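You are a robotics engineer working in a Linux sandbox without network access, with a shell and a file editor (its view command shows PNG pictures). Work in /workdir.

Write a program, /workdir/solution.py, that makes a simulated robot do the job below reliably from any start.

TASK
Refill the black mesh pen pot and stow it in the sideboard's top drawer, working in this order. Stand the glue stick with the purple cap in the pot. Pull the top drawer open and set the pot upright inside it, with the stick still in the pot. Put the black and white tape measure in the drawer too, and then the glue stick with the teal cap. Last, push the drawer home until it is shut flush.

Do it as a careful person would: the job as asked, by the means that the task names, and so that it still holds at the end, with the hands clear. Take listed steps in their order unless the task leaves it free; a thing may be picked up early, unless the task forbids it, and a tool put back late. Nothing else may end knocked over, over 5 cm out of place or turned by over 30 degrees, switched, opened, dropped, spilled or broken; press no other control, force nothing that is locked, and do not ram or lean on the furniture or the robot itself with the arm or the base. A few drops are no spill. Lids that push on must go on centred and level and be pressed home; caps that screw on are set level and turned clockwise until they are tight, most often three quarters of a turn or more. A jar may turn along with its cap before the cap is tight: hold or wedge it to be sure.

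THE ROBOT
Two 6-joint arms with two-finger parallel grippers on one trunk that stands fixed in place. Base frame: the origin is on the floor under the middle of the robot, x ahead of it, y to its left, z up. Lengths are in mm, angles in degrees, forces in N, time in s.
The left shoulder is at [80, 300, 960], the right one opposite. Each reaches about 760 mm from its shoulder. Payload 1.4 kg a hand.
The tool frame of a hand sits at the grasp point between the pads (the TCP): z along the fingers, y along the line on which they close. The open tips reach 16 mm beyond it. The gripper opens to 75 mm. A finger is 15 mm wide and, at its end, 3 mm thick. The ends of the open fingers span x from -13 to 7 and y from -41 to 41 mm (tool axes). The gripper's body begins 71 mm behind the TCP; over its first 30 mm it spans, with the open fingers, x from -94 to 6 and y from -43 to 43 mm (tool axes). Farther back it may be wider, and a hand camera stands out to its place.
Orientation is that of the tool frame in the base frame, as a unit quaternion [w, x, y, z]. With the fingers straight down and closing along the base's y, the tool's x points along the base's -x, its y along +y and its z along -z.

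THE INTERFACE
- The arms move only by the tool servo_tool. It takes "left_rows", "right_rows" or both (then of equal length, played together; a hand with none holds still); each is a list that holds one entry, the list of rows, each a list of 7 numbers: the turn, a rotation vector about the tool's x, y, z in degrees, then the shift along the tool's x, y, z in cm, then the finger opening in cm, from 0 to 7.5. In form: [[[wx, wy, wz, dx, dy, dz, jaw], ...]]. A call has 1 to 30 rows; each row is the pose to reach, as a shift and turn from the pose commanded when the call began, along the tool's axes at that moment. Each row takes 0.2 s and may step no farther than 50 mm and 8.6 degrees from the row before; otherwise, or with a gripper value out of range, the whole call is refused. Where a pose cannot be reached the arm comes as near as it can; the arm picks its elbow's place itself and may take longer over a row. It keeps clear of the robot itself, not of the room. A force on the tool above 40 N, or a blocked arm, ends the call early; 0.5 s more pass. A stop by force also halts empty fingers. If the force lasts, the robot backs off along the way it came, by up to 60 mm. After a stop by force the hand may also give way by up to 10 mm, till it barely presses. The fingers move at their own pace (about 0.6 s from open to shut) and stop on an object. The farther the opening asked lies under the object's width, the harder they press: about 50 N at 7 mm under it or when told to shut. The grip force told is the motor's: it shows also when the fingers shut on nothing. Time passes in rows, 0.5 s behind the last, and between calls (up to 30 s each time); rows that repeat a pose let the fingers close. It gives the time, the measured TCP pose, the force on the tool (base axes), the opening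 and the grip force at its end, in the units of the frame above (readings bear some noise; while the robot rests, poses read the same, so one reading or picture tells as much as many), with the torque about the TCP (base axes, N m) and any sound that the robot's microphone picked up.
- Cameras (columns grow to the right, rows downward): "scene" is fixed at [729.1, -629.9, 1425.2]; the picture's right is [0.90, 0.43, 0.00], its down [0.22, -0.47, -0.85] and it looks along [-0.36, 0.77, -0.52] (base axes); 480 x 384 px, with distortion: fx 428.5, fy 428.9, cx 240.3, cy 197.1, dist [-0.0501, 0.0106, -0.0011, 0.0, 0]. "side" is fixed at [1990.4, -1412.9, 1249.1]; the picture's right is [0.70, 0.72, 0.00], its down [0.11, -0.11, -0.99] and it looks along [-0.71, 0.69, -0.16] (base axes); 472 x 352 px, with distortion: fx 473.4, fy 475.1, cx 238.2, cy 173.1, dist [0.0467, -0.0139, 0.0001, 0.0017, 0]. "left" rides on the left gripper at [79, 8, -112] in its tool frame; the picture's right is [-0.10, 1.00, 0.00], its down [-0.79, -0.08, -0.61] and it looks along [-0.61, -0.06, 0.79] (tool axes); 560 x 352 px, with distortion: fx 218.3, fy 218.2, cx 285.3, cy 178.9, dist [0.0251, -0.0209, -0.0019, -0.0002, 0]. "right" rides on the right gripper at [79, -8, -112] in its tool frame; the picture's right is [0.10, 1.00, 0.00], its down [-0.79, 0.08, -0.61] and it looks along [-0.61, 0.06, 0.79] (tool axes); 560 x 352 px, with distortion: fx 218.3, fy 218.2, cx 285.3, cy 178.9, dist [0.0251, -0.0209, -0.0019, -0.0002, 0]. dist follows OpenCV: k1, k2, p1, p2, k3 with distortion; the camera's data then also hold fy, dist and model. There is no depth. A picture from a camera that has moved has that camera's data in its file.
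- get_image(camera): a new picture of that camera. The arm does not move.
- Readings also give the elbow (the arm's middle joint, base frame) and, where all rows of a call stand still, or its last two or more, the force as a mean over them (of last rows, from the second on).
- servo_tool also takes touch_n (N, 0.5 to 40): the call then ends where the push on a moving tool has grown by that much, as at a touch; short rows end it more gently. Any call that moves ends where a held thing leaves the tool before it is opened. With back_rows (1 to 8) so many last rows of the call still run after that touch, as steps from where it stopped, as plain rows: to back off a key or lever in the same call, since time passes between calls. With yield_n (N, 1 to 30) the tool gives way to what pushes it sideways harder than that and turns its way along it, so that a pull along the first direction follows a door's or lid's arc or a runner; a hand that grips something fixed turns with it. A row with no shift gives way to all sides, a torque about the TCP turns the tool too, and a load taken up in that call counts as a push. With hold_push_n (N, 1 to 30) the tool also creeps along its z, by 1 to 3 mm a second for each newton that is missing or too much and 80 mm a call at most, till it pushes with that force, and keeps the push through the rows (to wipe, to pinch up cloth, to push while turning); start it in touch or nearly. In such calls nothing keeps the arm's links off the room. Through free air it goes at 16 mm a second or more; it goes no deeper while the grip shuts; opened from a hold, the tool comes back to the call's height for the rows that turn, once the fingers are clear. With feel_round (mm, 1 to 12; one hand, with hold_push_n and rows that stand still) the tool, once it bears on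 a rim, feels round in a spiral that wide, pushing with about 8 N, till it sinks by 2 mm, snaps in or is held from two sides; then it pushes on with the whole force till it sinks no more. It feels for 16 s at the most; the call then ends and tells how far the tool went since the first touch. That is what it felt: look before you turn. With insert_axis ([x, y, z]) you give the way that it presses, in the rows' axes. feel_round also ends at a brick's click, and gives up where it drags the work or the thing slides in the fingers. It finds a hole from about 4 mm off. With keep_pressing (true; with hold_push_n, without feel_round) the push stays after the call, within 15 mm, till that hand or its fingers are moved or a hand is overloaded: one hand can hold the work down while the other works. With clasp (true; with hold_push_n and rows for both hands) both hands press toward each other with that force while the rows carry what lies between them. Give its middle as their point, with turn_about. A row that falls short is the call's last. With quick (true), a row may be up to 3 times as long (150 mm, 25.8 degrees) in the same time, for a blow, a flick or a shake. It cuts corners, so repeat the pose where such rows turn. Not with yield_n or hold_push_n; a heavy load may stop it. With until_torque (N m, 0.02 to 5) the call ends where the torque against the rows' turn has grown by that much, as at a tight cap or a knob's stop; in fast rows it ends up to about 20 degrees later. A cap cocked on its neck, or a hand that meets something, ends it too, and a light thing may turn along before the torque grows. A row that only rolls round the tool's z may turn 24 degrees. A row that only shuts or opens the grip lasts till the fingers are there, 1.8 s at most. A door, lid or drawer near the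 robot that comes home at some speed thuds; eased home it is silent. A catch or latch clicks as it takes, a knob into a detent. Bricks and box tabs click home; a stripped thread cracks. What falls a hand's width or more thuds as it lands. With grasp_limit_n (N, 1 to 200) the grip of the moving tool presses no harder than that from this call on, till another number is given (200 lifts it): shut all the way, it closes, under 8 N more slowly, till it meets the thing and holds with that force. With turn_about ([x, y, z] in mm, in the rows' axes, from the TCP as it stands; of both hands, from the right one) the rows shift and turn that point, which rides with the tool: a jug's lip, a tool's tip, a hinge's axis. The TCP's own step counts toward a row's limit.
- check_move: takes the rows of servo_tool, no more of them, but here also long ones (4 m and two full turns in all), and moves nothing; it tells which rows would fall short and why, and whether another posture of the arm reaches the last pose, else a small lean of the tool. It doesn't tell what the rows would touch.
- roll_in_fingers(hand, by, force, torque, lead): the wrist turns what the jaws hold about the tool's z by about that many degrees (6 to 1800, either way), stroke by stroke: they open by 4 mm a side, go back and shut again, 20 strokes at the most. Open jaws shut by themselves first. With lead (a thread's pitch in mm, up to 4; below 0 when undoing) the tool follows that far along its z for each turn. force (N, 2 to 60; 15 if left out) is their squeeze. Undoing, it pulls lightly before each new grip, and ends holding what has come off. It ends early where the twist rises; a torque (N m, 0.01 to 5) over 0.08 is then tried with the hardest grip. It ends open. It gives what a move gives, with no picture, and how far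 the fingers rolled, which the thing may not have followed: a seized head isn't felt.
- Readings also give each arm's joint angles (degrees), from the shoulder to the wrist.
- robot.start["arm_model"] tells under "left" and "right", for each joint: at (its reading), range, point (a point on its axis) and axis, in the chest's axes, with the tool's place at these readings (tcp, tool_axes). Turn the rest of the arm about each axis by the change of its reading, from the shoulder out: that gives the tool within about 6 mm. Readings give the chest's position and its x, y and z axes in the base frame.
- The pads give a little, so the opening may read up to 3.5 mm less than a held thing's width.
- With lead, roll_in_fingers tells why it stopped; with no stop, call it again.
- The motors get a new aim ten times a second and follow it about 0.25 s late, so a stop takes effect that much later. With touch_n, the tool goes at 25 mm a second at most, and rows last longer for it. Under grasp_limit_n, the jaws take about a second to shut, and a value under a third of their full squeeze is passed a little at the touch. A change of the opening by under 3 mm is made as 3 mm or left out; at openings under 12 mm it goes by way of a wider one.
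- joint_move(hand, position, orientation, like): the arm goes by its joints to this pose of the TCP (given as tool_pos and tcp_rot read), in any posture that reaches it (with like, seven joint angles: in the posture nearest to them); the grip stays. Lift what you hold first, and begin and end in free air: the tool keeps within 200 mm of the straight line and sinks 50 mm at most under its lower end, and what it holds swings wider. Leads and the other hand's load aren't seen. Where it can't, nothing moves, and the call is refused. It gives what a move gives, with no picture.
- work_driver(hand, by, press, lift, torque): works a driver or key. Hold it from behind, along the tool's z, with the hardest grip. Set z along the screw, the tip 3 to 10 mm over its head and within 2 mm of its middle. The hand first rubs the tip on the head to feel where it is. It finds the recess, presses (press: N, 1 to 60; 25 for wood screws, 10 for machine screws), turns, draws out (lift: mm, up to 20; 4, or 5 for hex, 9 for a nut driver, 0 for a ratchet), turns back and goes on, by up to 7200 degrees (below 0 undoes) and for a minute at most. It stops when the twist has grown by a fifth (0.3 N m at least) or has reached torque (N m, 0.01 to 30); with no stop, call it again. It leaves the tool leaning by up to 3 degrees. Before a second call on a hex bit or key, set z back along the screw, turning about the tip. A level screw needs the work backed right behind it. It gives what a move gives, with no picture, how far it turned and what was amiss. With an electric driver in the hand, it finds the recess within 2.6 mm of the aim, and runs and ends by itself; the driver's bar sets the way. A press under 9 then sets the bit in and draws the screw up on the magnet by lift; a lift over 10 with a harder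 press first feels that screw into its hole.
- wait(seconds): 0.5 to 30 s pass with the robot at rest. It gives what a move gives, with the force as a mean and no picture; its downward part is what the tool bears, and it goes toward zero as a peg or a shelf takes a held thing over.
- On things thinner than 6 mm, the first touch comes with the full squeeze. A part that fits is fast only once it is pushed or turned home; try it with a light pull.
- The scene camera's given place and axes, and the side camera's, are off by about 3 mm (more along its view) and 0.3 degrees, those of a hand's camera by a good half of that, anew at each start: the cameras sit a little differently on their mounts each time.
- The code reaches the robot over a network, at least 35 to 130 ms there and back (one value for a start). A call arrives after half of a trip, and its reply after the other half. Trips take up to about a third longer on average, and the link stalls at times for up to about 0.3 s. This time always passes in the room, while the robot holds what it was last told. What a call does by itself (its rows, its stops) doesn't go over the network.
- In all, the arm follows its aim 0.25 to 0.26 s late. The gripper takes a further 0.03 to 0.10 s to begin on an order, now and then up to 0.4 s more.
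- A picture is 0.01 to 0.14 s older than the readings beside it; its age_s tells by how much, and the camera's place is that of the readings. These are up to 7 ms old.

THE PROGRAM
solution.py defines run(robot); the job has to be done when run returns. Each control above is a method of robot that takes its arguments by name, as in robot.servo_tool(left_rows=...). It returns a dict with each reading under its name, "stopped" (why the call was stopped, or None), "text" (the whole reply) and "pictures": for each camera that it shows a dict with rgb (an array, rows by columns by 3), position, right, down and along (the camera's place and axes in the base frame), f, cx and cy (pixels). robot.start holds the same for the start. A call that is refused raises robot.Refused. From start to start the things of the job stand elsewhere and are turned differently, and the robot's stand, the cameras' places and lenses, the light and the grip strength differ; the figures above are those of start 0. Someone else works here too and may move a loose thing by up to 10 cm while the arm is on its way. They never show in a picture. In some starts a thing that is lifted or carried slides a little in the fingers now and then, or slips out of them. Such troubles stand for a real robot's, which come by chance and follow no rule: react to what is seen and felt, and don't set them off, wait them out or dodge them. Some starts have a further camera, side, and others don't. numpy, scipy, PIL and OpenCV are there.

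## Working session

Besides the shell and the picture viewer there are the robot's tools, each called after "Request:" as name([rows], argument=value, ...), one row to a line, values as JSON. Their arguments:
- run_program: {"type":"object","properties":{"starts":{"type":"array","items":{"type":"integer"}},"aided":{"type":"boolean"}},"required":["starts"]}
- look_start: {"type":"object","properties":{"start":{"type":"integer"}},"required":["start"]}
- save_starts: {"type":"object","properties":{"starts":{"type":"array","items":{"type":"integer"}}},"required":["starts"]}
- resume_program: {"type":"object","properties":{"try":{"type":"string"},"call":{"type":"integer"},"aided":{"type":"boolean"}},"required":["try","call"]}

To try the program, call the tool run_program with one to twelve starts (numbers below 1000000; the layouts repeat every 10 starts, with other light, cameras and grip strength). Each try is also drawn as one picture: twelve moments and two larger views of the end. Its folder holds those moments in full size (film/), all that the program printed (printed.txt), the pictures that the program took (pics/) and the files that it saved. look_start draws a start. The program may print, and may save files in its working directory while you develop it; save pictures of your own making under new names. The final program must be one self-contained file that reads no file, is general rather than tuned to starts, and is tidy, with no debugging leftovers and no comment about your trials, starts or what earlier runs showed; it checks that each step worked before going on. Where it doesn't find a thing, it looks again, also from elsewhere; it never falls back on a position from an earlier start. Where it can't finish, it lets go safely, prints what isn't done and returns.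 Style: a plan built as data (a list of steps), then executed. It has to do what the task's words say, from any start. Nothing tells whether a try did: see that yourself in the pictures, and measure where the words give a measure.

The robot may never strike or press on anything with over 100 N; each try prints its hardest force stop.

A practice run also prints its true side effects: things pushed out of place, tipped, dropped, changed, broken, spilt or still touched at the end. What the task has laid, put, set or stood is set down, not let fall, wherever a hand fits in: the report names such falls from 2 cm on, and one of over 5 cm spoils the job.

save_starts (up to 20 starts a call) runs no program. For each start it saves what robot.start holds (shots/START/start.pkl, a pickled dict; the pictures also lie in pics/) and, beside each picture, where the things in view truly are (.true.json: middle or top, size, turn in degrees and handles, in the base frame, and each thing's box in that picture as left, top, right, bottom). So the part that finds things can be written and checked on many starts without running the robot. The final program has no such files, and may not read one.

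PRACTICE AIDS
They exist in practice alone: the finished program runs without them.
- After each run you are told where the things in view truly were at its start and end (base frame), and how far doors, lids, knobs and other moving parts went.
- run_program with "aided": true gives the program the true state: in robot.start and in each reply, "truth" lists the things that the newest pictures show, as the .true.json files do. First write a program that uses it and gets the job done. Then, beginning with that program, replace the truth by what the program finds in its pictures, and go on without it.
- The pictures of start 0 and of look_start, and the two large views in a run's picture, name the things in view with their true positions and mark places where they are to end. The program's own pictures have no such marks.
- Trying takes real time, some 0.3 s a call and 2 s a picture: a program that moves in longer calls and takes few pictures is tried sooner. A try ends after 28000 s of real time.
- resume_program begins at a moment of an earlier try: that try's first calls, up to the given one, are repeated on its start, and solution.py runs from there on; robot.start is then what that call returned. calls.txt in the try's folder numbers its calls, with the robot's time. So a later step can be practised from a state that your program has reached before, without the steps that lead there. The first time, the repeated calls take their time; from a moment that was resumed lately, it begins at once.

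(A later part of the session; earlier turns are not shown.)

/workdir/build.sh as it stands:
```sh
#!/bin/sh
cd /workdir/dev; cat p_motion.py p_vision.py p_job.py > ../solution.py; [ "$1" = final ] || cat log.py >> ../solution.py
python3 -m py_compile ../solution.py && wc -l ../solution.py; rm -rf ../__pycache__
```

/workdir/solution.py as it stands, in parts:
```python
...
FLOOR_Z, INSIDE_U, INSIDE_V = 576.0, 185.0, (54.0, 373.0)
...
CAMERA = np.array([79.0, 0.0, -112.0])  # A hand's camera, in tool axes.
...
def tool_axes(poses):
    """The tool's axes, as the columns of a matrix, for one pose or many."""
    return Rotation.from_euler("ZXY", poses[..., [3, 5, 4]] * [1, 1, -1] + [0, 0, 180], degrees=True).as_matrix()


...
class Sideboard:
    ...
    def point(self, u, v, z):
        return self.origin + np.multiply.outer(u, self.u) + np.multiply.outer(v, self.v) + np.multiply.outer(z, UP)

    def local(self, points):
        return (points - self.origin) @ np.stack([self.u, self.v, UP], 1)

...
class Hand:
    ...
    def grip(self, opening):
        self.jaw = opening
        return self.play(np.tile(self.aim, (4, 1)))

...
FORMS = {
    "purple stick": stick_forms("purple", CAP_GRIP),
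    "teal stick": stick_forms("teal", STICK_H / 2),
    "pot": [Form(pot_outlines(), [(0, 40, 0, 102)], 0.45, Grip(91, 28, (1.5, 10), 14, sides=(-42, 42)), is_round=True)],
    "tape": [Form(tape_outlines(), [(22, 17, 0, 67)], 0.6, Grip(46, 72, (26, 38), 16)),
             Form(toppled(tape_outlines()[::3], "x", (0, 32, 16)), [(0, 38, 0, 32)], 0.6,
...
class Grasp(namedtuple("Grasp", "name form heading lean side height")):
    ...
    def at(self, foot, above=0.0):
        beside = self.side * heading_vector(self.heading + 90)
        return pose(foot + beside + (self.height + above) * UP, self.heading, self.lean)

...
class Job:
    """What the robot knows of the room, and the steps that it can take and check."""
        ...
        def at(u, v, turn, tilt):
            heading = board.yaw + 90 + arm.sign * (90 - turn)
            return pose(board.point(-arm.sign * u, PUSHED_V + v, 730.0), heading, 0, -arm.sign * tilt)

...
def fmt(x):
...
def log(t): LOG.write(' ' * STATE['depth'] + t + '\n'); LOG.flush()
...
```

Request:
run_program(starts=[303,120], aided=true)

```text
start 303: the program ran to its end; ended at 331 s after 191 calls; force stops 0; side effects: none; picture: runs/036_start303/film.png
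truly, at the start (base frame, mm): glue stick middle [506.0, 390.0, 848.0], turned -155.0 degrees; pen pot middle [526.0, 212.0, 849.0], turned 141.0 degrees; top craft sideboard drawer middle [675.0, 180.0, 630.0], slid to 0.0 (shut 0.0, open 308.0); tape measure middle [271.0, 517.0, 833.0], turned -173.0 degrees; glue stick middle [492.0, 498.0, 848.0], turned -178.0 degrees; sponge middle [445.0, 332.0, 816.0]; spray bottle trigger middle [603.0, 542.0, 1025.0], turned to -0.0 degrees (shut 0.0, open 20.0); spray bottle middle [629.0, 516.0, 935.0], turned -45.0 degrees
truly, at the end (base frame, mm): glue stick middle [705.0, 113.0, 628.0], turned -168.0 degrees; pen pot middle [717.0, 109.0, 624.0], turned 157.0 degrees; top craft sideboard drawer middle [675.0, 180.0, 630.0], slid to -0.0 (shut 0.0, open 308.0); tape measure middle [664.0, 211.0, 609.0], turned 120.0 degrees; glue stick middle [596.0, 220.0, 624.0], turned 93.0 degrees; sponge middle [445.0, 332.0, 816.0]; spray bottle trigger middle [603.0, 542.0, 1025.0], turned to -0.0 degrees (shut 0.0, open 20.0); spray bottle middle [629.0, 516.0, 935.0], turned -45.0 degrees
truly, parts that move: top craft sideboard drawer slides from 0 (shut) to 308 (open) mm: 0 at the start, 0 to 250.4 on the way, -0 at the end; spray bottle trigger turns from 0 (shut) to 20 (open) degrees: -0 at the start, -0 to -0 on the way, -0 at the end; glue gun trigger slides from 0 (shut) to 10 (open) mm: -0 at the start, -0 to -0 on the way, -0 at the end; hot glue stick slides from 0 (shut) to 29 (open) mm: 0 at the start, 0 to 0 on the way, 0 at the end; glue gun switch slides from 0 (shut) to 10 (open) mm: 0 at the start, 0 to 0 on the way, 0 at the end; middle craft sideboard drawer slides from 0 (shut) to 308 (open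) mm: 0 at the start, 0 to 0 on the way, 0 at the end; craft scale tare button slides from 0 (shut) to 2 (open) mm: -0 at the start, -0 to -0 on the way, -0 at the end; left craft sideboard door turns from 0 (shut) to 108 (open) degrees: 0 at the start, 0 to 0 on the way, 0 at the end

start 120: the program ran to its end; ended at 321 s after 175 calls; force stops 0; side effects: none; picture: runs/036_start120/film.png
truly, at the start (base frame, mm): glue stick middle [565.0, 477.0, 848.0], turned -44.0 degrees; pen pot middle [601.0, 255.0, 849.0], turned 120.0 degrees; top craft sideboard drawer middle [675.0, 180.0, 630.0], slid to 0.0 (shut 0.0, open 308.0); tape measure middle [322.0, 447.0, 833.0], turned -5.0 degrees; glue stick middle [466.0, 487.0, 848.0], turned 131.0 degrees; sponge middle [445.0, 332.0, 816.0]; spray bottle trigger middle [603.0, 542.0, 1025.0], turned to -0.0 degrees (shut 0.0, open 20.0); spray bottle middle [629.0, 516.0, 935.0], turned -45.0 degrees
truly, at the end (base frame, mm): glue stick middle [743.0, 122.0, 628.0], turned -149.0 degrees; pen pot middle [741.0, 119.0, 624.0], turned 62.0 degrees; top craft sideboard drawer middle [675.0, 180.0, 630.0], slid to -0.0 (shut 0.0, open 308.0); tape measure middle [673.0, 191.0, 609.0], turned -64.0 degrees; glue stick middle [612.0, 207.0, 624.0], turned 35.0 degrees; sponge middle [445.0, 332.0, 816.0]; spray bottle trigger middle [603.0, 542.0, 1025.0], turned to -0.0 degrees (shut 0.0, open 20.0); spray bottle middle [629.0, 516.0, 935.0], turned -45.0 degrees
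truly, parts that move: top craft sideboard drawer slides from 0 (shut) to 308 (open) mm: 0 at the start, 0 to 238.7 on the way, -0 at the end; spray bottle trigger turns from 0 (shut) to 20 (open) degrees: -0 at the start, -0 to -0 on the way, -0 at the end; glue gun trigger slides from 0 (shut) to 10 (open) mm: -0 at the start, -0 to -0 on the way, -0 at the end; hot glue stick slides from 0 (shut) to 29 (open) mm: 0 at the start, 0 to 0 on the way, 0 at the end; glue gun switch slides from 0 (shut) to 10 (open) mm: 0 at the start, 0 to 0 on the way, 0 at the end; middle craft sideboard drawer slides from 0 (shut) to 308 (open) mm: 0 at the start, 0 to 0 on the way, 0 at the end; craft scale tare button slides from 0 (shut) to 2 (open) mm: -0 at the start, -0 to -0 on the way, -0 at the end; left craft sideboard door turns from 0 (shut) to 108 (open) degrees: 0 at the start, 0 to 0 on the way, 0 at the end
```

```bash
cd /workdir; for s in 303 120; do grep -a -A26 'INJECT' runs/036_start$s/log.txt | grep -av '^ *T ' | cut -c1-150; echo; done
```

```text
INJECT cam [-111.8 -84.3 723.6]
> travel (left,[401.7 78.3 915.5 -65.3 25.0 0.0])
 l #156 t262 aim [401.7 78.3 915.5 -65.3 25.0 0.0] err [0.5 1.5 1.3] F [-0.6 0.8 0.8] w23.5   H[glu [18.5 -2.1 26.5]/2]
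l #157 t264 aim [424.7 28.4 775.5 -65.3 25.0 0.0] err [-3.8 2.2 -0.9] F [-3.2 3.4 0.3] w23.5   H[glu [19.1 -0.2 27.1]/2]
l #158 t267 aim [424.7 28.4 720.5 -65.3 25.0 0.0] err [0.3 -1.0 3.6] F [-0.4 0.1 1.6] w23.2   H[glu [19.0 0.5 26.5]/2]
l #159 t268 aim [424.4 29.3 716.9 -65.3 25.0 0.0] err [0.9 -1.9 3.9] F [0.8 0.2 1.6] w23.2   H[glu [19.1 0.2 26.2]/2]
> set_down ((teal stick,form,-65.3,25,0.0,79.5),[424.7 28.4 576.0])
 l #160 t270 aim [424.4 29.3 675.5 -65.3 25.0 0.0] err [-3.3 0.9 1.5] F [-3.0 1.9 2.4] w23.2   H[glu [19.3 -0.2 26.3]/2]
 l #161 t271 aim [424.4 29.3 671.5 -65.3 25.0 0.0] err [-3.5 0.4 1.0] F [-3.3 2.6 1.7] w23.2   H[glu [19.5 0.2 25.7]/2]
 l #162 t272 aim [424.4 29.3 667.5 -65.3 25.0 0.0] err [-3.3 0.6 1.1] F [-3.7 2.5 1.7] w23.2   H[tap [3.3 62.2 63.5]/1] H[glu [19.4 -0.0 25.9]/2]
 l #163 t272 aim [424.4 29.3 663.5 -65.3 25.0 0.0] err [-3.7 0.5 1.7] F [-2.7 2.3 1.8] w23.2   H[tap [1.8 62.5 60.5]/1] H[glu [19.6 0.4 26.4]/2]
 l #164 t273 aim [424.4 29.3 659.5 -65.3 25.0 0.0] err [-3.3 0.8 3.3] F [-3.6 2.1 4.2] w23.2   H[tap [0.6 61.8 58.6]/1] H[glu [18.9 0.7 26.3]/2]
 l #165 t274 aim [424.4 29.3 655.5 -65.3 25.0 0.0] err [-2.5 1.5 6.5] F [-4.3 1.8 5.6] w23.2   H[tap [-0.6 60.7 58.1]/1] H[glu [19.4 0.1 26.4]/2]
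 l #166 t275 aim [424.4 29.3 651.5 -65.3 25.0 0.0] err [-2.0 2.5 9.7] F [-4.2 2.4 8.8] w23.2   H[tap [-2.1 59.5 58.0]/1] H[glu [18.7 0.5 25.8]/2]
 l #167 t276 aim [424.4 29.3 647.5 -65.3 25.0 0.0] err [-1.3 3.4 12.2] F [-5.7 2.2 10.0] w23.2   H[tap [-3.9 58.2 57.0]/1] H[glu [19.0 -0.1 26.3]/3]
 l #168 t277 aim [424.4 29.3 653.5 -65.3 25.0 0.0] err [-1.3 3.3 6.5] F [-1.2 -0.4 5.8] w23.2   H[tap [-3.7 58.2 57.3]/1] H[glu [19.2 -0.1 26.5]/3]
 l #169 t279 aim [424.4 29.3 653.5 -65.3 25.0 0.0] err [-1.0 4.2 6.8] F [1.7 -0.1 -0.4] w33.2   H[tap [-4.6 57.5 57.9]/1] H[glu [24.0 0.1 29.2]/0]
 l #170 t282 aim [424.4 29.3 718.5 -65.3 25.0 0.0] err [0.5 0.4 -5.4] F [2.3 -1.3 -1.8] w33.2  
l #171 t284 aim [401.7 78.3 915.5 -65.3 25.0 0.0] err [-2.0 -0.6 -8.2] F [-0.4 -0.8 -3.5] w33.2  
=== stow -> None board ([547.5 81.9 0.0],-45.3,249.0)
=== stowed (teal stick)
> travel (left,[429.8 42.6 900.0 -34.8 5.0 0.0])
 l #172 t287 aim [429.8 42.6 900.0 -34.8 5.0 0.0] err [-0.7 0.7 2.9] F [-5.3 4.7 -1.7] w74.8  
snap 30 left

INJECT cam [-105.8 -76.7 735.2]
> travel (left,[413.9 83.6 917.0 -65.7 20.0 0.0])
 l #139 t249 aim [413.9 83.6 917.0 -65.7 20.0 0.0] err [1.1 1.6 4.3] F [0.7 0.7 1.5] w23.4   H[glu [14.7 1.5 30.1]/1]
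l #140 t252 aim [436.5 33.5 777.0 -65.7 20.0 0.0] err [-2.2 2.0 1.7] F [-4.2 3.2 1.4] w23.4   H[glu [16.8 3.5 29.7]/1]
l #141 t255 aim [436.5 33.5 722.0 -65.7 20.0 0.0] err [0.8 -0.5 5.0] F [-1.2 -0.1 1.8] w23.4   H[glu [16.3 4.0 30.2]/1]
l #142 t256 aim [435.8 34.0 717.0 -65.7 20.0 0.0] err [1.8 -1.1 5.1] F [-0.2 0.4 1.6] w23.4   H[glu [16.6 3.7 30.2]/1]
> set_down ((teal stick,form,-65.7,20,0.0,81.0),[436.5 33.5 576.0])
 l #143 t258 aim [435.8 34.0 677.0 -65.7 20.0 0.0] err [-2.9 0.8 2.3] F [-2.6 2.4 1.8] w23.4   H[glu [17.4 4.1 30.2]/1]
 l #144 t259 aim [435.8 34.0 673.0 -65.7 20.0 0.0] err [-2.9 1.0 1.4] F [-3.7 2.9 1.5] w23.4   H[glu [16.9 4.1 29.4]/1]
 l #145 t260 aim [435.8 34.0 669.0 -65.7 20.0 0.0] err [-2.9 0.6 1.7] F [-4.0 2.5 2.8] w23.4   H[glu [17.4 4.3 29.5]/1]
 l #146 t261 aim [435.8 34.0 665.0 -65.7 20.0 0.0] err [-3.0 0.9 1.6] F [-2.9 1.8 0.9] w23.4   H[glu [17.0 4.2 29.6]/1]
 l #147 t262 aim [435.8 34.0 661.0 -65.7 20.0 0.0] err [-2.5 0.6 2.1] F [-3.2 2.0 1.6] w23.4   H[tap [-19.9 59.6 64.3]/1] H[glu [17.6 3.9 29.9]/1]
 l #148 t262 aim [435.8 34.0 657.0 -65.7 20.0 0.0] err [-2.8 0.9 1.1] F [-3.7 2.3 1.5] w23.4   H[tap [-22.1 59.9 59.6]/1] H[glu [17.2 4.1 30.0]/1]
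 l #149 t264 aim [435.8 34.0 653.0 -65.7 20.0 0.0] err [-0.6 -0.6 4.7] F [-3.6 2.1 3.2] w23.4   H[tap [-19.6 58.3 58.8]/1] H[glu [16.6 4.5 29.8]/0]
 l #150 t264 aim [435.8 34.0 649.0 -65.7 20.0 0.0] err [1.3 -1.6 8.5] F [-3.8 1.7 5.3] w23.4   H[tap [-17.8 56.8 58.2]/1] H[glu [16.6 4.5 29.6]/1]
 l #151 t266 aim [435.8 34.0 645.0 -65.7 20.0 0.0] err [2.9 -2.6 12.3] F [-4.8 2.7 6.7] w23.4   H[tap [-16.1 55.5 57.8]/1] H[glu [16.8 3.8 29.3]/1]
 l #152 t266 aim [435.8 34.0 651.0 -65.7 20.0 0.0] err [3.0 -2.8 6.7] F [0.0 -0.2 2.1] w23.4   H[tap [-15.7 55.5 58.1]/1] H[glu [16.8 4.7 29.7]/1]
 l #153 t268 aim [435.8 34.0 651.0 -65.7 20.0 0.0] err [3.1 -3.0 6.2] F [1.0 -0.4 1.7] w33.3   H[tap [-15.7 55.5 57.6]/1] H[glu [16.9 4.7 29.1]/0]
 l #154 t270 aim [435.8 34.0 716.0 -65.7 20.0 0.0] err [-1.2 0.5 -6.8] F [3.0 -2.2 -2.2] w33.3  
l #155 t273 aim [413.9 83.6 917.0 -65.7 20.0 0.0] err [-3.0 0.7 -9.1] F [-0.8 -0.3 -2.8] w33.3  
=== stow -> None board ([556.8 75.1 0.0],-45.7,239.2)
=== stowed (teal stick)
> travel (left,[441.7 39.1 900.0 -34.4 5.0 0.0])
 l #156 t276 aim [441.7 39.1 900.0 -34.4 5.0 0.0] err [-0.3 0.8 1.7] F [-6.8 3.8 -1.8] w74.9  
snap 26 left
```

```bash
cd /workdir; ./build.sh; cat >> solution.py <<'E'
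FORMS['teal stick'][0] = FORMS['teal stick'][0]._replace(grip=FORMS['teal stick'][0].grip._replace(leans=(40,)))
_pp = Job.plan_place
def plan_place(self, grasp):
    r = _pp(self, grasp)
    if self.grasp and grasp.name == 'teal stick' and not STATE.get('once'):
        STATE['once'] = 1; b = self.board
        g = r[1]._replace(heading=b.yaw - 25)
        foot = b.point(0.0, 124 - b.pulled, FLOOR_Z)
        cam = b.local(g.at(foot)[:3] + tool_axes(g.at(foot)) @ CAMERA)
        log('INJECT cam %s' % fmt(cam))
        return r[0], g, foot + (-165 - cam[0]) * b.u
    return r
Job.plan_place = plan_place
E
```

```text
1529 ../solution.py
```

Request:
run_program(starts=[303,120], aided=true)

```text
start 303: the program ran to its end; ended at 347 s after 204 calls; force stops 0; side effects: none; picture: runs/037_start303/film.png
truly, at the start (base frame, mm): glue stick middle [506.0, 390.0, 848.0], turned -155.0 degrees; pen pot middle [526.0, 212.0, 849.0], turned 141.0 degrees; top craft sideboard drawer middle [675.0, 180.0, 630.0], slid to 0.0 (shut 0.0, open 308.0); tape measure middle [271.0, 517.0, 833.0], turned -173.0 degrees; glue stick middle [492.0, 498.0, 848.0], turned -178.0 degrees; sponge middle [445.0, 332.0, 816.0]; spray bottle trigger middle [603.0, 542.0, 1025.0], turned to -0.0 degrees (shut 0.0, open 20.0); spray bottle middle [629.0, 516.0, 935.0], turned -45.0 degrees
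truly, at the end (base frame, mm): glue stick middle [711.0, 113.0, 628.0], turned -174.0 degrees; pen pot middle [717.0, 111.0, 624.0], turned 145.0 degrees; top craft sideboard drawer middle [675.0, 180.0, 630.0], slid to -0.0 (shut 0.0, open 308.0); tape measure middle [660.0, 202.0, 609.0], turned 119.0 degrees; glue stick middle [701.0, 200.0, 624.0], turned 157.0 degrees; sponge middle [445.0, 332.0, 816.0]; spray bottle trigger middle [603.0, 542.0, 1025.0], turned to -0.0 degrees (shut 0.0, open 20.0); spray bottle middle [629.0, 516.0, 935.0], turned -45.0 degrees
truly, parts that move: top craft sideboard drawer slides from 0 (shut) to 308 (open) mm: 0 at the start, 0 to 250.8 on the way, -0 at the end; spray bottle trigger turns from 0 (shut) to 20 (open) degrees: -0 at the start, -0 to -0 on the way, -0 at the end; glue gun trigger slides from 0 (shut) to 10 (open) mm: -0 at the start, -0 to -0 on the way, -0 at the end; hot glue stick slides from 0 (shut) to 29 (open) mm: 0 at the start, 0 to 0 on the way, 0 at the end; glue gun switch slides from 0 (shut) to 10 (open) mm: 0 at the start, 0 to 0 on the way, 0 at the end; middle craft sideboard drawer slides from 0 (shut) to 308 (open) mm: 0 at the start, 0 to 0 on the way, 0 at the end; craft scale tare button slides from 0 (shut) to 2 (open) mm: -0 at the start, -0 to -0 on the way, -0 at the end; left craft sideboard door turns from 0 (shut) to 108 (open) degrees: 0 at the start, 0 to 0 on the way, 0 at the end
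put the teal glue stick in the drawer: the teal stick met something on the way down

start 120: the program ran to its end; ended at 359 s after 210 calls; force stops 0; side effects: none; picture: runs/037_start120/film.png
truly, at the start (base frame, mm): glue stick middle [565.0, 477.0, 848.0], turned -44.0 degrees; pen pot middle [601.0, 255.0, 849.0], turned 120.0 degrees; top craft sideboard drawer middle [675.0, 180.0, 630.0], slid to 0.0 (shut 0.0, open 308.0); tape measure middle [322.0, 447.0, 833.0], turned -5.0 degrees; glue stick middle [466.0, 487.0, 848.0], turned 131.0 degrees; sponge middle [445.0, 332.0, 816.0]; spray bottle trigger middle [603.0, 542.0, 1025.0], turned to -0.0 degrees (shut 0.0, open 20.0); spray bottle middle [629.0, 516.0, 935.0], turned -45.0 degrees
truly, at the end (base frame, mm): glue stick middle [746.0, 126.0, 628.0], turned -146.0 degrees; pen pot middle [745.0, 117.0, 624.0], turned 58.0 degrees; top craft sideboard drawer middle [675.0, 180.0, 630.0], slid to -0.0 (shut 0.0, open 308.0); tape measure middle [672.0, 194.0, 609.0], turned -64.0 degrees; glue stick middle [662.0, 147.0, 624.0], turned 49.0 degrees; sponge middle [445.0, 332.0, 816.0]; spray bottle trigger middle [603.0, 542.0, 1025.0], turned to -0.0 degrees (shut 0.0, open 20.0); spray bottle middle [629.0, 516.0, 935.0], turned -45.0 degrees
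truly, parts that move: top craft sideboard drawer slides from 0 (shut) to 308 (open) mm: 0 at the start, 0 to 239.8 on the way, -0 at the end; spray bottle trigger turns from 0 (shut) to 20 (open) degrees: -0 at the start, -0 to -0 on the way, -0 at the end; glue gun trigger slides from 0 (shut) to 10 (open) mm: -0 at the start, -0 to -0 on the way, -0 at the end; hot glue stick slides from 0 (shut) to 29 (open) mm: 0 at the start, 0 to 0 on the way, 0 at the end; glue gun switch slides from 0 (shut) to 10 (open) mm: 0 at the start, 0 to 0 on the way, 0 at the end; middle craft sideboard drawer slides from 0 (shut) to 308 (open) mm: 0 at the start, 0 to 0 on the way, 0 at the end; craft scale tare button slides from 0 (shut) to 2 (open) mm: -0 at the start, -0 to -0 on the way, -0 at the end; left craft sideboard door turns from 0 (shut) to 108 (open) degrees: 0 at the start, 0 to 0 on the way, 0 at the end
put the teal glue stick in the drawer: the teal stick met something on the way down
```

```bash
cd /workdir; for s in 303 120; do grep -a -A34 'INJECT' runs/037_start$s/log.txt | grep -av '^ *T ' | cut -c1-120; echo; done
```

```text
INJECT cam [-120.1 -67.5 688.6]
> travel (left,[409.5 79.1 913.6 -70.3 40.0 0.0])
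 l #161 t262 aim [409.5 79.1 913.6 -70.3 40.0 0.0] err [-0.6 3.5 0.9] F [-1.4 0.7 0.6] w22.4   H[glu [26.9 -1.4 16.1]/2]
l #162 t265 aim [428.1 27.3 773.6 -70.3 40.0 0.0] err [-3.9 2.7 0.2] F [-3.6 2.2 1.2] w22.4   H[glu [28.0 -0.1 15.5]/1]
l #163 t267 aim [428.1 27.3 718.6 -70.3 40.0 0.0] err [-2.5 1.7 1.4] F [-1.2 1.0 1.7] w22.4   H[glu [27.4 0.1 16.2]/1]
l #164 t268 aim [430.5 25.7 717.2 -70.3 40.0 0.0] err [-3.2 1.9 0.7] F [-3.4 2.0 1.8] w22.4   H[glu [27.8 -0.4 15.7]/1]
> set_down ((teal stick,form,-70.3,40,0.0,77.6),[428.1 27.3 576.0])
 l #165 t270 aim [430.5 25.7 673.6 -70.3 40.0 0.0] err [1.9 5.1 17.9] F [-6.5 3.4 16.7] w22.4   H[glu [26.8 1.0 15.1]/3]
 l #166 t272 aim [430.5 25.7 743.6 -70.3 40.0 0.0] err [-0.1 1.8 -7.6] F [2.6 -1.7 -2.7] w22.4   H[glu [27.8 -0.5 16.0]/
 !! TROUBLE the teal stick met something on the way down
=== stow (teal stick)
> travel (left,[469.9 31.8 917.6 0.0 40.0 0.0])
 l #167 t276 aim [469.9 31.8 917.6 0.0 40.0 0.0] err [-1.0 1.5 -2.7] F [-1.3 2.3 -1.9] w22.4   H[glu [28.9 -2.2 16.1]/1]
l #168 t279 aim [524.9 31.8 777.6 0.0 40.0 0.0] err [-5.0 1.9 -0.2] F [-5.0 2.6 0.5] w22.4   H[glu [29.2 -1.8 16.6]/1]
l #169 t281 aim [524.9 31.8 722.6 0.0 40.0 0.0] err [-3.1 0.5 2.5] F [-3.3 0.8 1.2] w22.4   H[glu [28.2 -1.4 16.9]/1]
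l #170 t282 aim [528.0 31.4 720.1 0.0 40.0 0.0] err [-3.8 1.1 0.5] F [-3.6 2.3 2.1] w22.4   H[glu [28.8 -1.6 17.1]/1]
> set_down ((teal stick,form,0.0,40,0.0,81.6),[524.9 31.8 576.0])
 l #171 t284 aim [528.0 31.4 677.6 0.0 40.0 0.0] err [-3.1 0.9 1.2] F [-3.8 3.2 1.9] w22.4   H[tap [76.8 -7.5 26.9]/1] H
 l #172 t285 aim [528.0 31.4 673.6 0.0 40.0 0.0] err [-3.4 1.3 0.6] F [-2.5 1.9 1.5] w22.4   H[tap [73.6 -7.9 23.6]/1] H
 l #173 t286 aim [528.0 31.4 669.6 0.0 40.0 0.0] err [-3.7 1.5 0.7] F [-4.0 3.3 1.8] w22.4   H[tap [70.9 -8.0 20.8]/1] H
 l #174 t287 aim [528.0 31.4 665.6 0.0 40.0 0.0] err [-4.2 1.6 0.9] F [-4.2 2.2 2.5] w22.4   H[tap [68.1 -8.1 18.2]/1] H
 l #175 t288 aim [528.0 31.4 661.6 0.0 40.0 0.0] err [-3.9 1.4 1.3] F [-2.5 2.5 1.8] w22.4   H[tap [66.1 -8.0 15.1]/1] H
 l #176 t289 aim [528.0 31.4 657.6 0.0 40.0 0.0] err [-3.9 1.6 2.2] F [-4.4 1.6 2.4] w22.4   H[tap [64.1 -8.1 12.9]/1] H
 l #177 t290 aim [528.0 31.4 653.6 0.0 40.0 0.0] err [-3.7 1.5 1.7] F [-3.5 2.7 2.6] w22.4   H[tap [61.4 -8.0 9.2]/1] H[
 l #178 t291 aim [528.0 31.4 649.6 0.0 40.0 0.0] err [-0.9 -0.4 5.6] F [-3.4 2.3 3.5] w22.4   H[tap [63.5 -5.8 6.8]/1] H
 l #179 t292 aim [528.0 31.4 645.6 0.0 40.0 0.0] err [1.3 -1.8 9.3] F [-4.4 2.2 3.7] w22.4   H[tap [65.0 -4.3 4.7]/1] H[
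 l #180 t293 aim [528.0 31.4 641.6 0.0 40.0 0.0] err [4.9 -4.3 13.2] F [-4.2 2.6 6.0] w22.4   H[tap [67.7 -1.5 1.6]/1] H
 l #181 t294 aim [528.0 31.4 647.6 0.0 40.0 0.0] err [5.0 -4.3 7.6] F [0.4 -0.7 2.0] w22.4   H[tap [68.1 -1.5 1.7]/1] H[
 l #182 t295 aim [528.0 31.4 647.6 0.0 40.0 0.0] err [4.8 -4.5 7.4] F [0.6 -1.2 1.4] w32.4   H[tap [67.8 -1.2 1.8]/1] H[
 l #183 t298 aim [528.0 31.4 712.6 0.0 40.0 0.0] err [-1.2 0.7 -7.6] F [4.1 -3.0 -2.5] w32.4  
l #184 t300 aim [469.9 31.8 917.6 0.0 40.0 0.0] err [-1.2 1.7 -10.9] F [-0.4 1.0 -2.8] w32.4  
=== stow -> None board ([547.4 82.3 0.0],-45.3,247.5)
=== stowed (teal stick)
> travel (left,[430.2 43.4 900.0 -34.7 5.0 0.0])
 l #185 t303 aim [430.2 43.4 900.0 -34.7 5.0 0.0] err [-1.0 1.1 2.4] F [-5.3 4.2 -1.2] w74.8  

INJECT cam [-120.1 -56.2 692.8]
> travel (left,[425.8 79.1 917.8 -70.7 40.0 0.0])
 l #160 t266 aim [425.8 79.1 917.8 -70.7 40.0 0.0] err [-1.6 3.1 0.9] F [-2.0 1.2 -0.2] w23.4   H[glu [27.2 2.7 21.2]/2]
l #161 t268 aim [444.0 27.2 777.8 -70.7 40.0 0.0] err [-3.7 3.2 0.8] F [-2.8 1.6 1.7] w23.4   H[glu [28.2 3.9 20.3]/2]
l #162 t271 aim [444.0 27.2 722.8 -70.7 40.0 0.0] err [-1.2 0.8 3.4] F [-0.9 0.8 1.9] w23.4   H[glu [28.2 4.4 19.7]/2]
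l #163 t272 aim [445.2 26.4 719.4 -70.7 40.0 0.0] err [-3.7 1.9 0.2] F [-3.5 1.8 1.6] w23.4   H[glu [29.0 4.1 19.6]/2]
l #164 t273 aim [446.2 26.0 720.7 -70.7 40.0 0.0] err [-4.8 2.1 -1.0] F [-2.3 1.9 0.0] w23.4   H[glu [29.2 4.3 19.6]/2]
l #165 t274 aim [448.9 25.1 723.8 -70.7 40.0 0.0] err [-2.0 0.7 -0.4] F [-3.0 1.3 1.2] w23.4   H[glu [28.5 4.3 19.7]/2]
> set_down ((teal stick,form,-70.7,40,0.0,81.8),[444.0 27.2 576.0])
 l #166 t276 aim [448.9 25.1 678.8 -70.7 40.0 0.0] err [1.7 1.9 11.8] F [-4.6 2.1 8.8] w23.4   H[glu [28.5 4.0 18.9]/3]
 l #167 t277 aim [448.9 25.1 674.8 -70.7 40.0 0.0] err [3.3 2.8 14.7] F [-4.9 1.8 10.8] w23.4   H[glu [27.5 4.1 19.6]/3]
 l #168 t278 aim [448.9 25.1 670.8 -70.7 40.0 0.0] err [4.6 3.5 17.5] F [-4.6 2.2 13.1] w23.4   H[glu [27.5 3.7 19.5]/4]
 l #169 t279 aim [448.9 25.1 666.8 -70.7 40.0 0.0] err [5.4 3.9 20.3] F [-4.9 1.1 14.5] w23.4   H[glu [27.7 4.2 19.2]/4]
 l #170 t281 aim [448.9 25.1 736.8 -70.7 40.0 0.0] err [-0.7 1.3 -7.8] F [4.3 -2.1 -3.8] w23.4   H[glu [28.6 3.1 20.5]/2
 !! TROUBLE the teal stick met something on the way down
=== stow (teal stick)
> travel (left,[447.6 16.2 921.8 -52.9 40.0 0.0])
 l #171 t284 aim [447.6 16.2 921.8 -52.9 40.0 0.0] err [-1.9 2.1 -10.5] F [0.2 -0.4 -2.1] w23.0   H[glu [28.2 2.7 22.5]/
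l #172 t287 aim [480.8 -27.6 781.8 -52.9 40.0 0.0] err [-2.5 3.8 0.9] F [-3.3 3.2 1.0] w23.0   H[glu [28.7 5.0 21.2]/2]
l #173 t289 aim [480.8 -27.6 726.8 -52.9 40.0 0.0] err [-0.6 0.9 3.6] F [-1.2 1.6 1.5] w23.0   H[glu [29.9 5.5 21.2]/2]
l #174 t290 aim [481.3 -28.5 723.2 -52.9 40.0 0.0] err [-3.1 2.8 1.0] F [-2.4 2.2 1.0] w23.0   H[glu [29.6 5.6 21.2]/2]
l #175 t291 aim [482.4 -29.3 724.2 -52.9 40.0 0.0] err [-3.7 2.8 0.1] F [-3.2 3.3 1.4] w23.0   H[glu [30.4 5.7 20.6]/2]
l #176 t292 aim [484.4 -30.4 726.7 -52.9 40.0 0.0] err [-1.8 0.9 1.5] F [-2.5 2.6 0.7] w23.0   H[glu [30.0 6.4 20.7]/2]
> set_down ((teal stick,form,-52.9,40,0.0,85.8),[480.8 -27.6 576.0])
 l #177 t294 aim [484.4 -30.4 681.8 -52.9 40.0 0.0] err [-3.3 1.5 1.3] F [-0.2 0.8 -0.3] w23.0   H[glu [30.2 6.4 20.6]/2
 l #178 t295 aim [484.4 -30.4 677.8 -52.9 40.0 0.0] err [-3.8 2.9 0.8] F [-3.0 2.3 1.7] w23.0   H[tap [66.1 48.4 35.4]/1
 l #179 t296 aim [484.4 -30.4 673.8 -52.9 40.0 0.0] err [-3.3 2.8 1.5] F [-3.7 2.1 3.4] w23.0   H[tap [64.3 48.0 32.6]/1
 l #180 t297 aim [484.4 -30.4 669.8 -52.9 40.0 0.0] err [-3.8 2.9 1.4] F [-4.1 1.8 2.4] w23.0   H[tap [61.4 48.3 29.7]/1
 l #181 t298 aim [484.4 -30.4 665.8 -52.9 40.0 0.0] err [-3.3 2.1 1.9] F [-6.0 3.1 4.5] w23.0   H[tap [59.8 48.4 26.4]/1
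 l #182 t299 aim [484.4 -30.4 661.8 -52.9 40.0 0.0] err [-3.3 2.3 1.6] F [-3.0 2.5 1.7] w23.0   H[tap [57.0 48.2 23.1]/1
 l #183 t300 aim [484.4 -30.4 657.8 -52.9 40.0 0.0] err [-3.7 2.5 1.6] F [-4.0 2.8 1.6] w23.0   H[tap [54.1 48.4 20.3]/1
 l #184 t301 aim [484.4 -30.4 653.8 -52.9 40.0 0.0] err [-0.9 0.7 5.4] F [-3.2 1.2 3.6] w23.0   H[tap [56.7 47.1 17.8]/1
 l #185 t302 aim [484.4 -30.4 649.8 -52.9 40.0 0.0] err [2.5 -1.9 9.3] F [-2.7 1.8 3.1] w23.0   H[tap [60.0 45.7 14.6]/1
 l #186 t303 aim [484.4 -30.4 645.8 -52.9 40.0 0.0] err [4.8 -4.2 13.2] F [-3.1 1.5 5.8] w23.0   H[tap [62.7 45.1 11.8]/
 l #187 t304 aim [484.4 -30.4 651.8 -52.9 40.0 0.0] err [4.8 -4.4 7.6] F [0.3 -0.2 2.5] w23.0   H[tap [63.0 45.2 12.0]/1
```

```bash
cd /workdir; ./build.sh final; python3 dev/lint.py; grep -nE 'open\(|pickle|truth|log\(|STATE|INJECT' solution.py; tail -45 solution.py
```

```text
1451 ../solution.py
unused def run
no docstring: ['read', 'rating']
362:    logs = np.log(rgb + 6.0)
649:    logs = cv2.GaussianBlur(np.log(view.rgb + 6), (0, 0), 1.0)
1269:    def drawer_open(self):

    def find_things(self):
        self.seek("bottle", "sponge", "pot", "purple stick", "teal stick", "tape")
        self.home = self.things["purple stick"].position


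# ---------------------------------------------------------------- the plan

Step = namedtuple("Step", "words action check things", defaults=(None, ()))
Step.__doc__ = "An action raises Trouble if it fails; the check, if there is one, then looks at what came of it."

PLAN = [
    Step("find the sideboard", Job.find_sideboard),
    Step("find the things on it", Job.find_things),
    Step("stand the purple glue stick in the pot", Job.fill_pot, Job.pot_filled, ("purple stick",)),
    Step("pull the top drawer open", Job.open_drawer, Job.drawer_open),
    Step("set the pot in the drawer", Job.stow, Job.stowed, ("pot",)),
    Step("put the tape measure in the drawer", Job.stow, Job.stowed, ("tape",)),
    Step("put the teal glue stick in the drawer", Job.stow, Job.stowed, ("teal stick",)),
    Step("push the drawer shut", Job.shut_drawer, Job.drawer_shut),
    Step("take the hands clear", Job.clear_hands),
]


def carry_out(job, step):
    """Takes a step, again if need be, and tells whether it worked."""
    for _ in range(6):
        try:
            step.action(job, *step.things)
            if step.check is None or step.check(job, *step.things):
                return True
            print(f"{step.words}: the check failed")
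        except (Trouble, job.robot.Refused) as trouble:
            print(f"{step.words}: {trouble}")
    return False


def run(robot):
    """Works through the plan, and stops safely at a step that will not work."""
    job = Job(robot)
    for index, step in enumerate(PLAN):
        if not carry_out(job, step):
            carry_out(job, Step("let go", Job.let_go))
            print("Not done: " + "; ".join(later.words for later in PLAN[index:]))
            return
```

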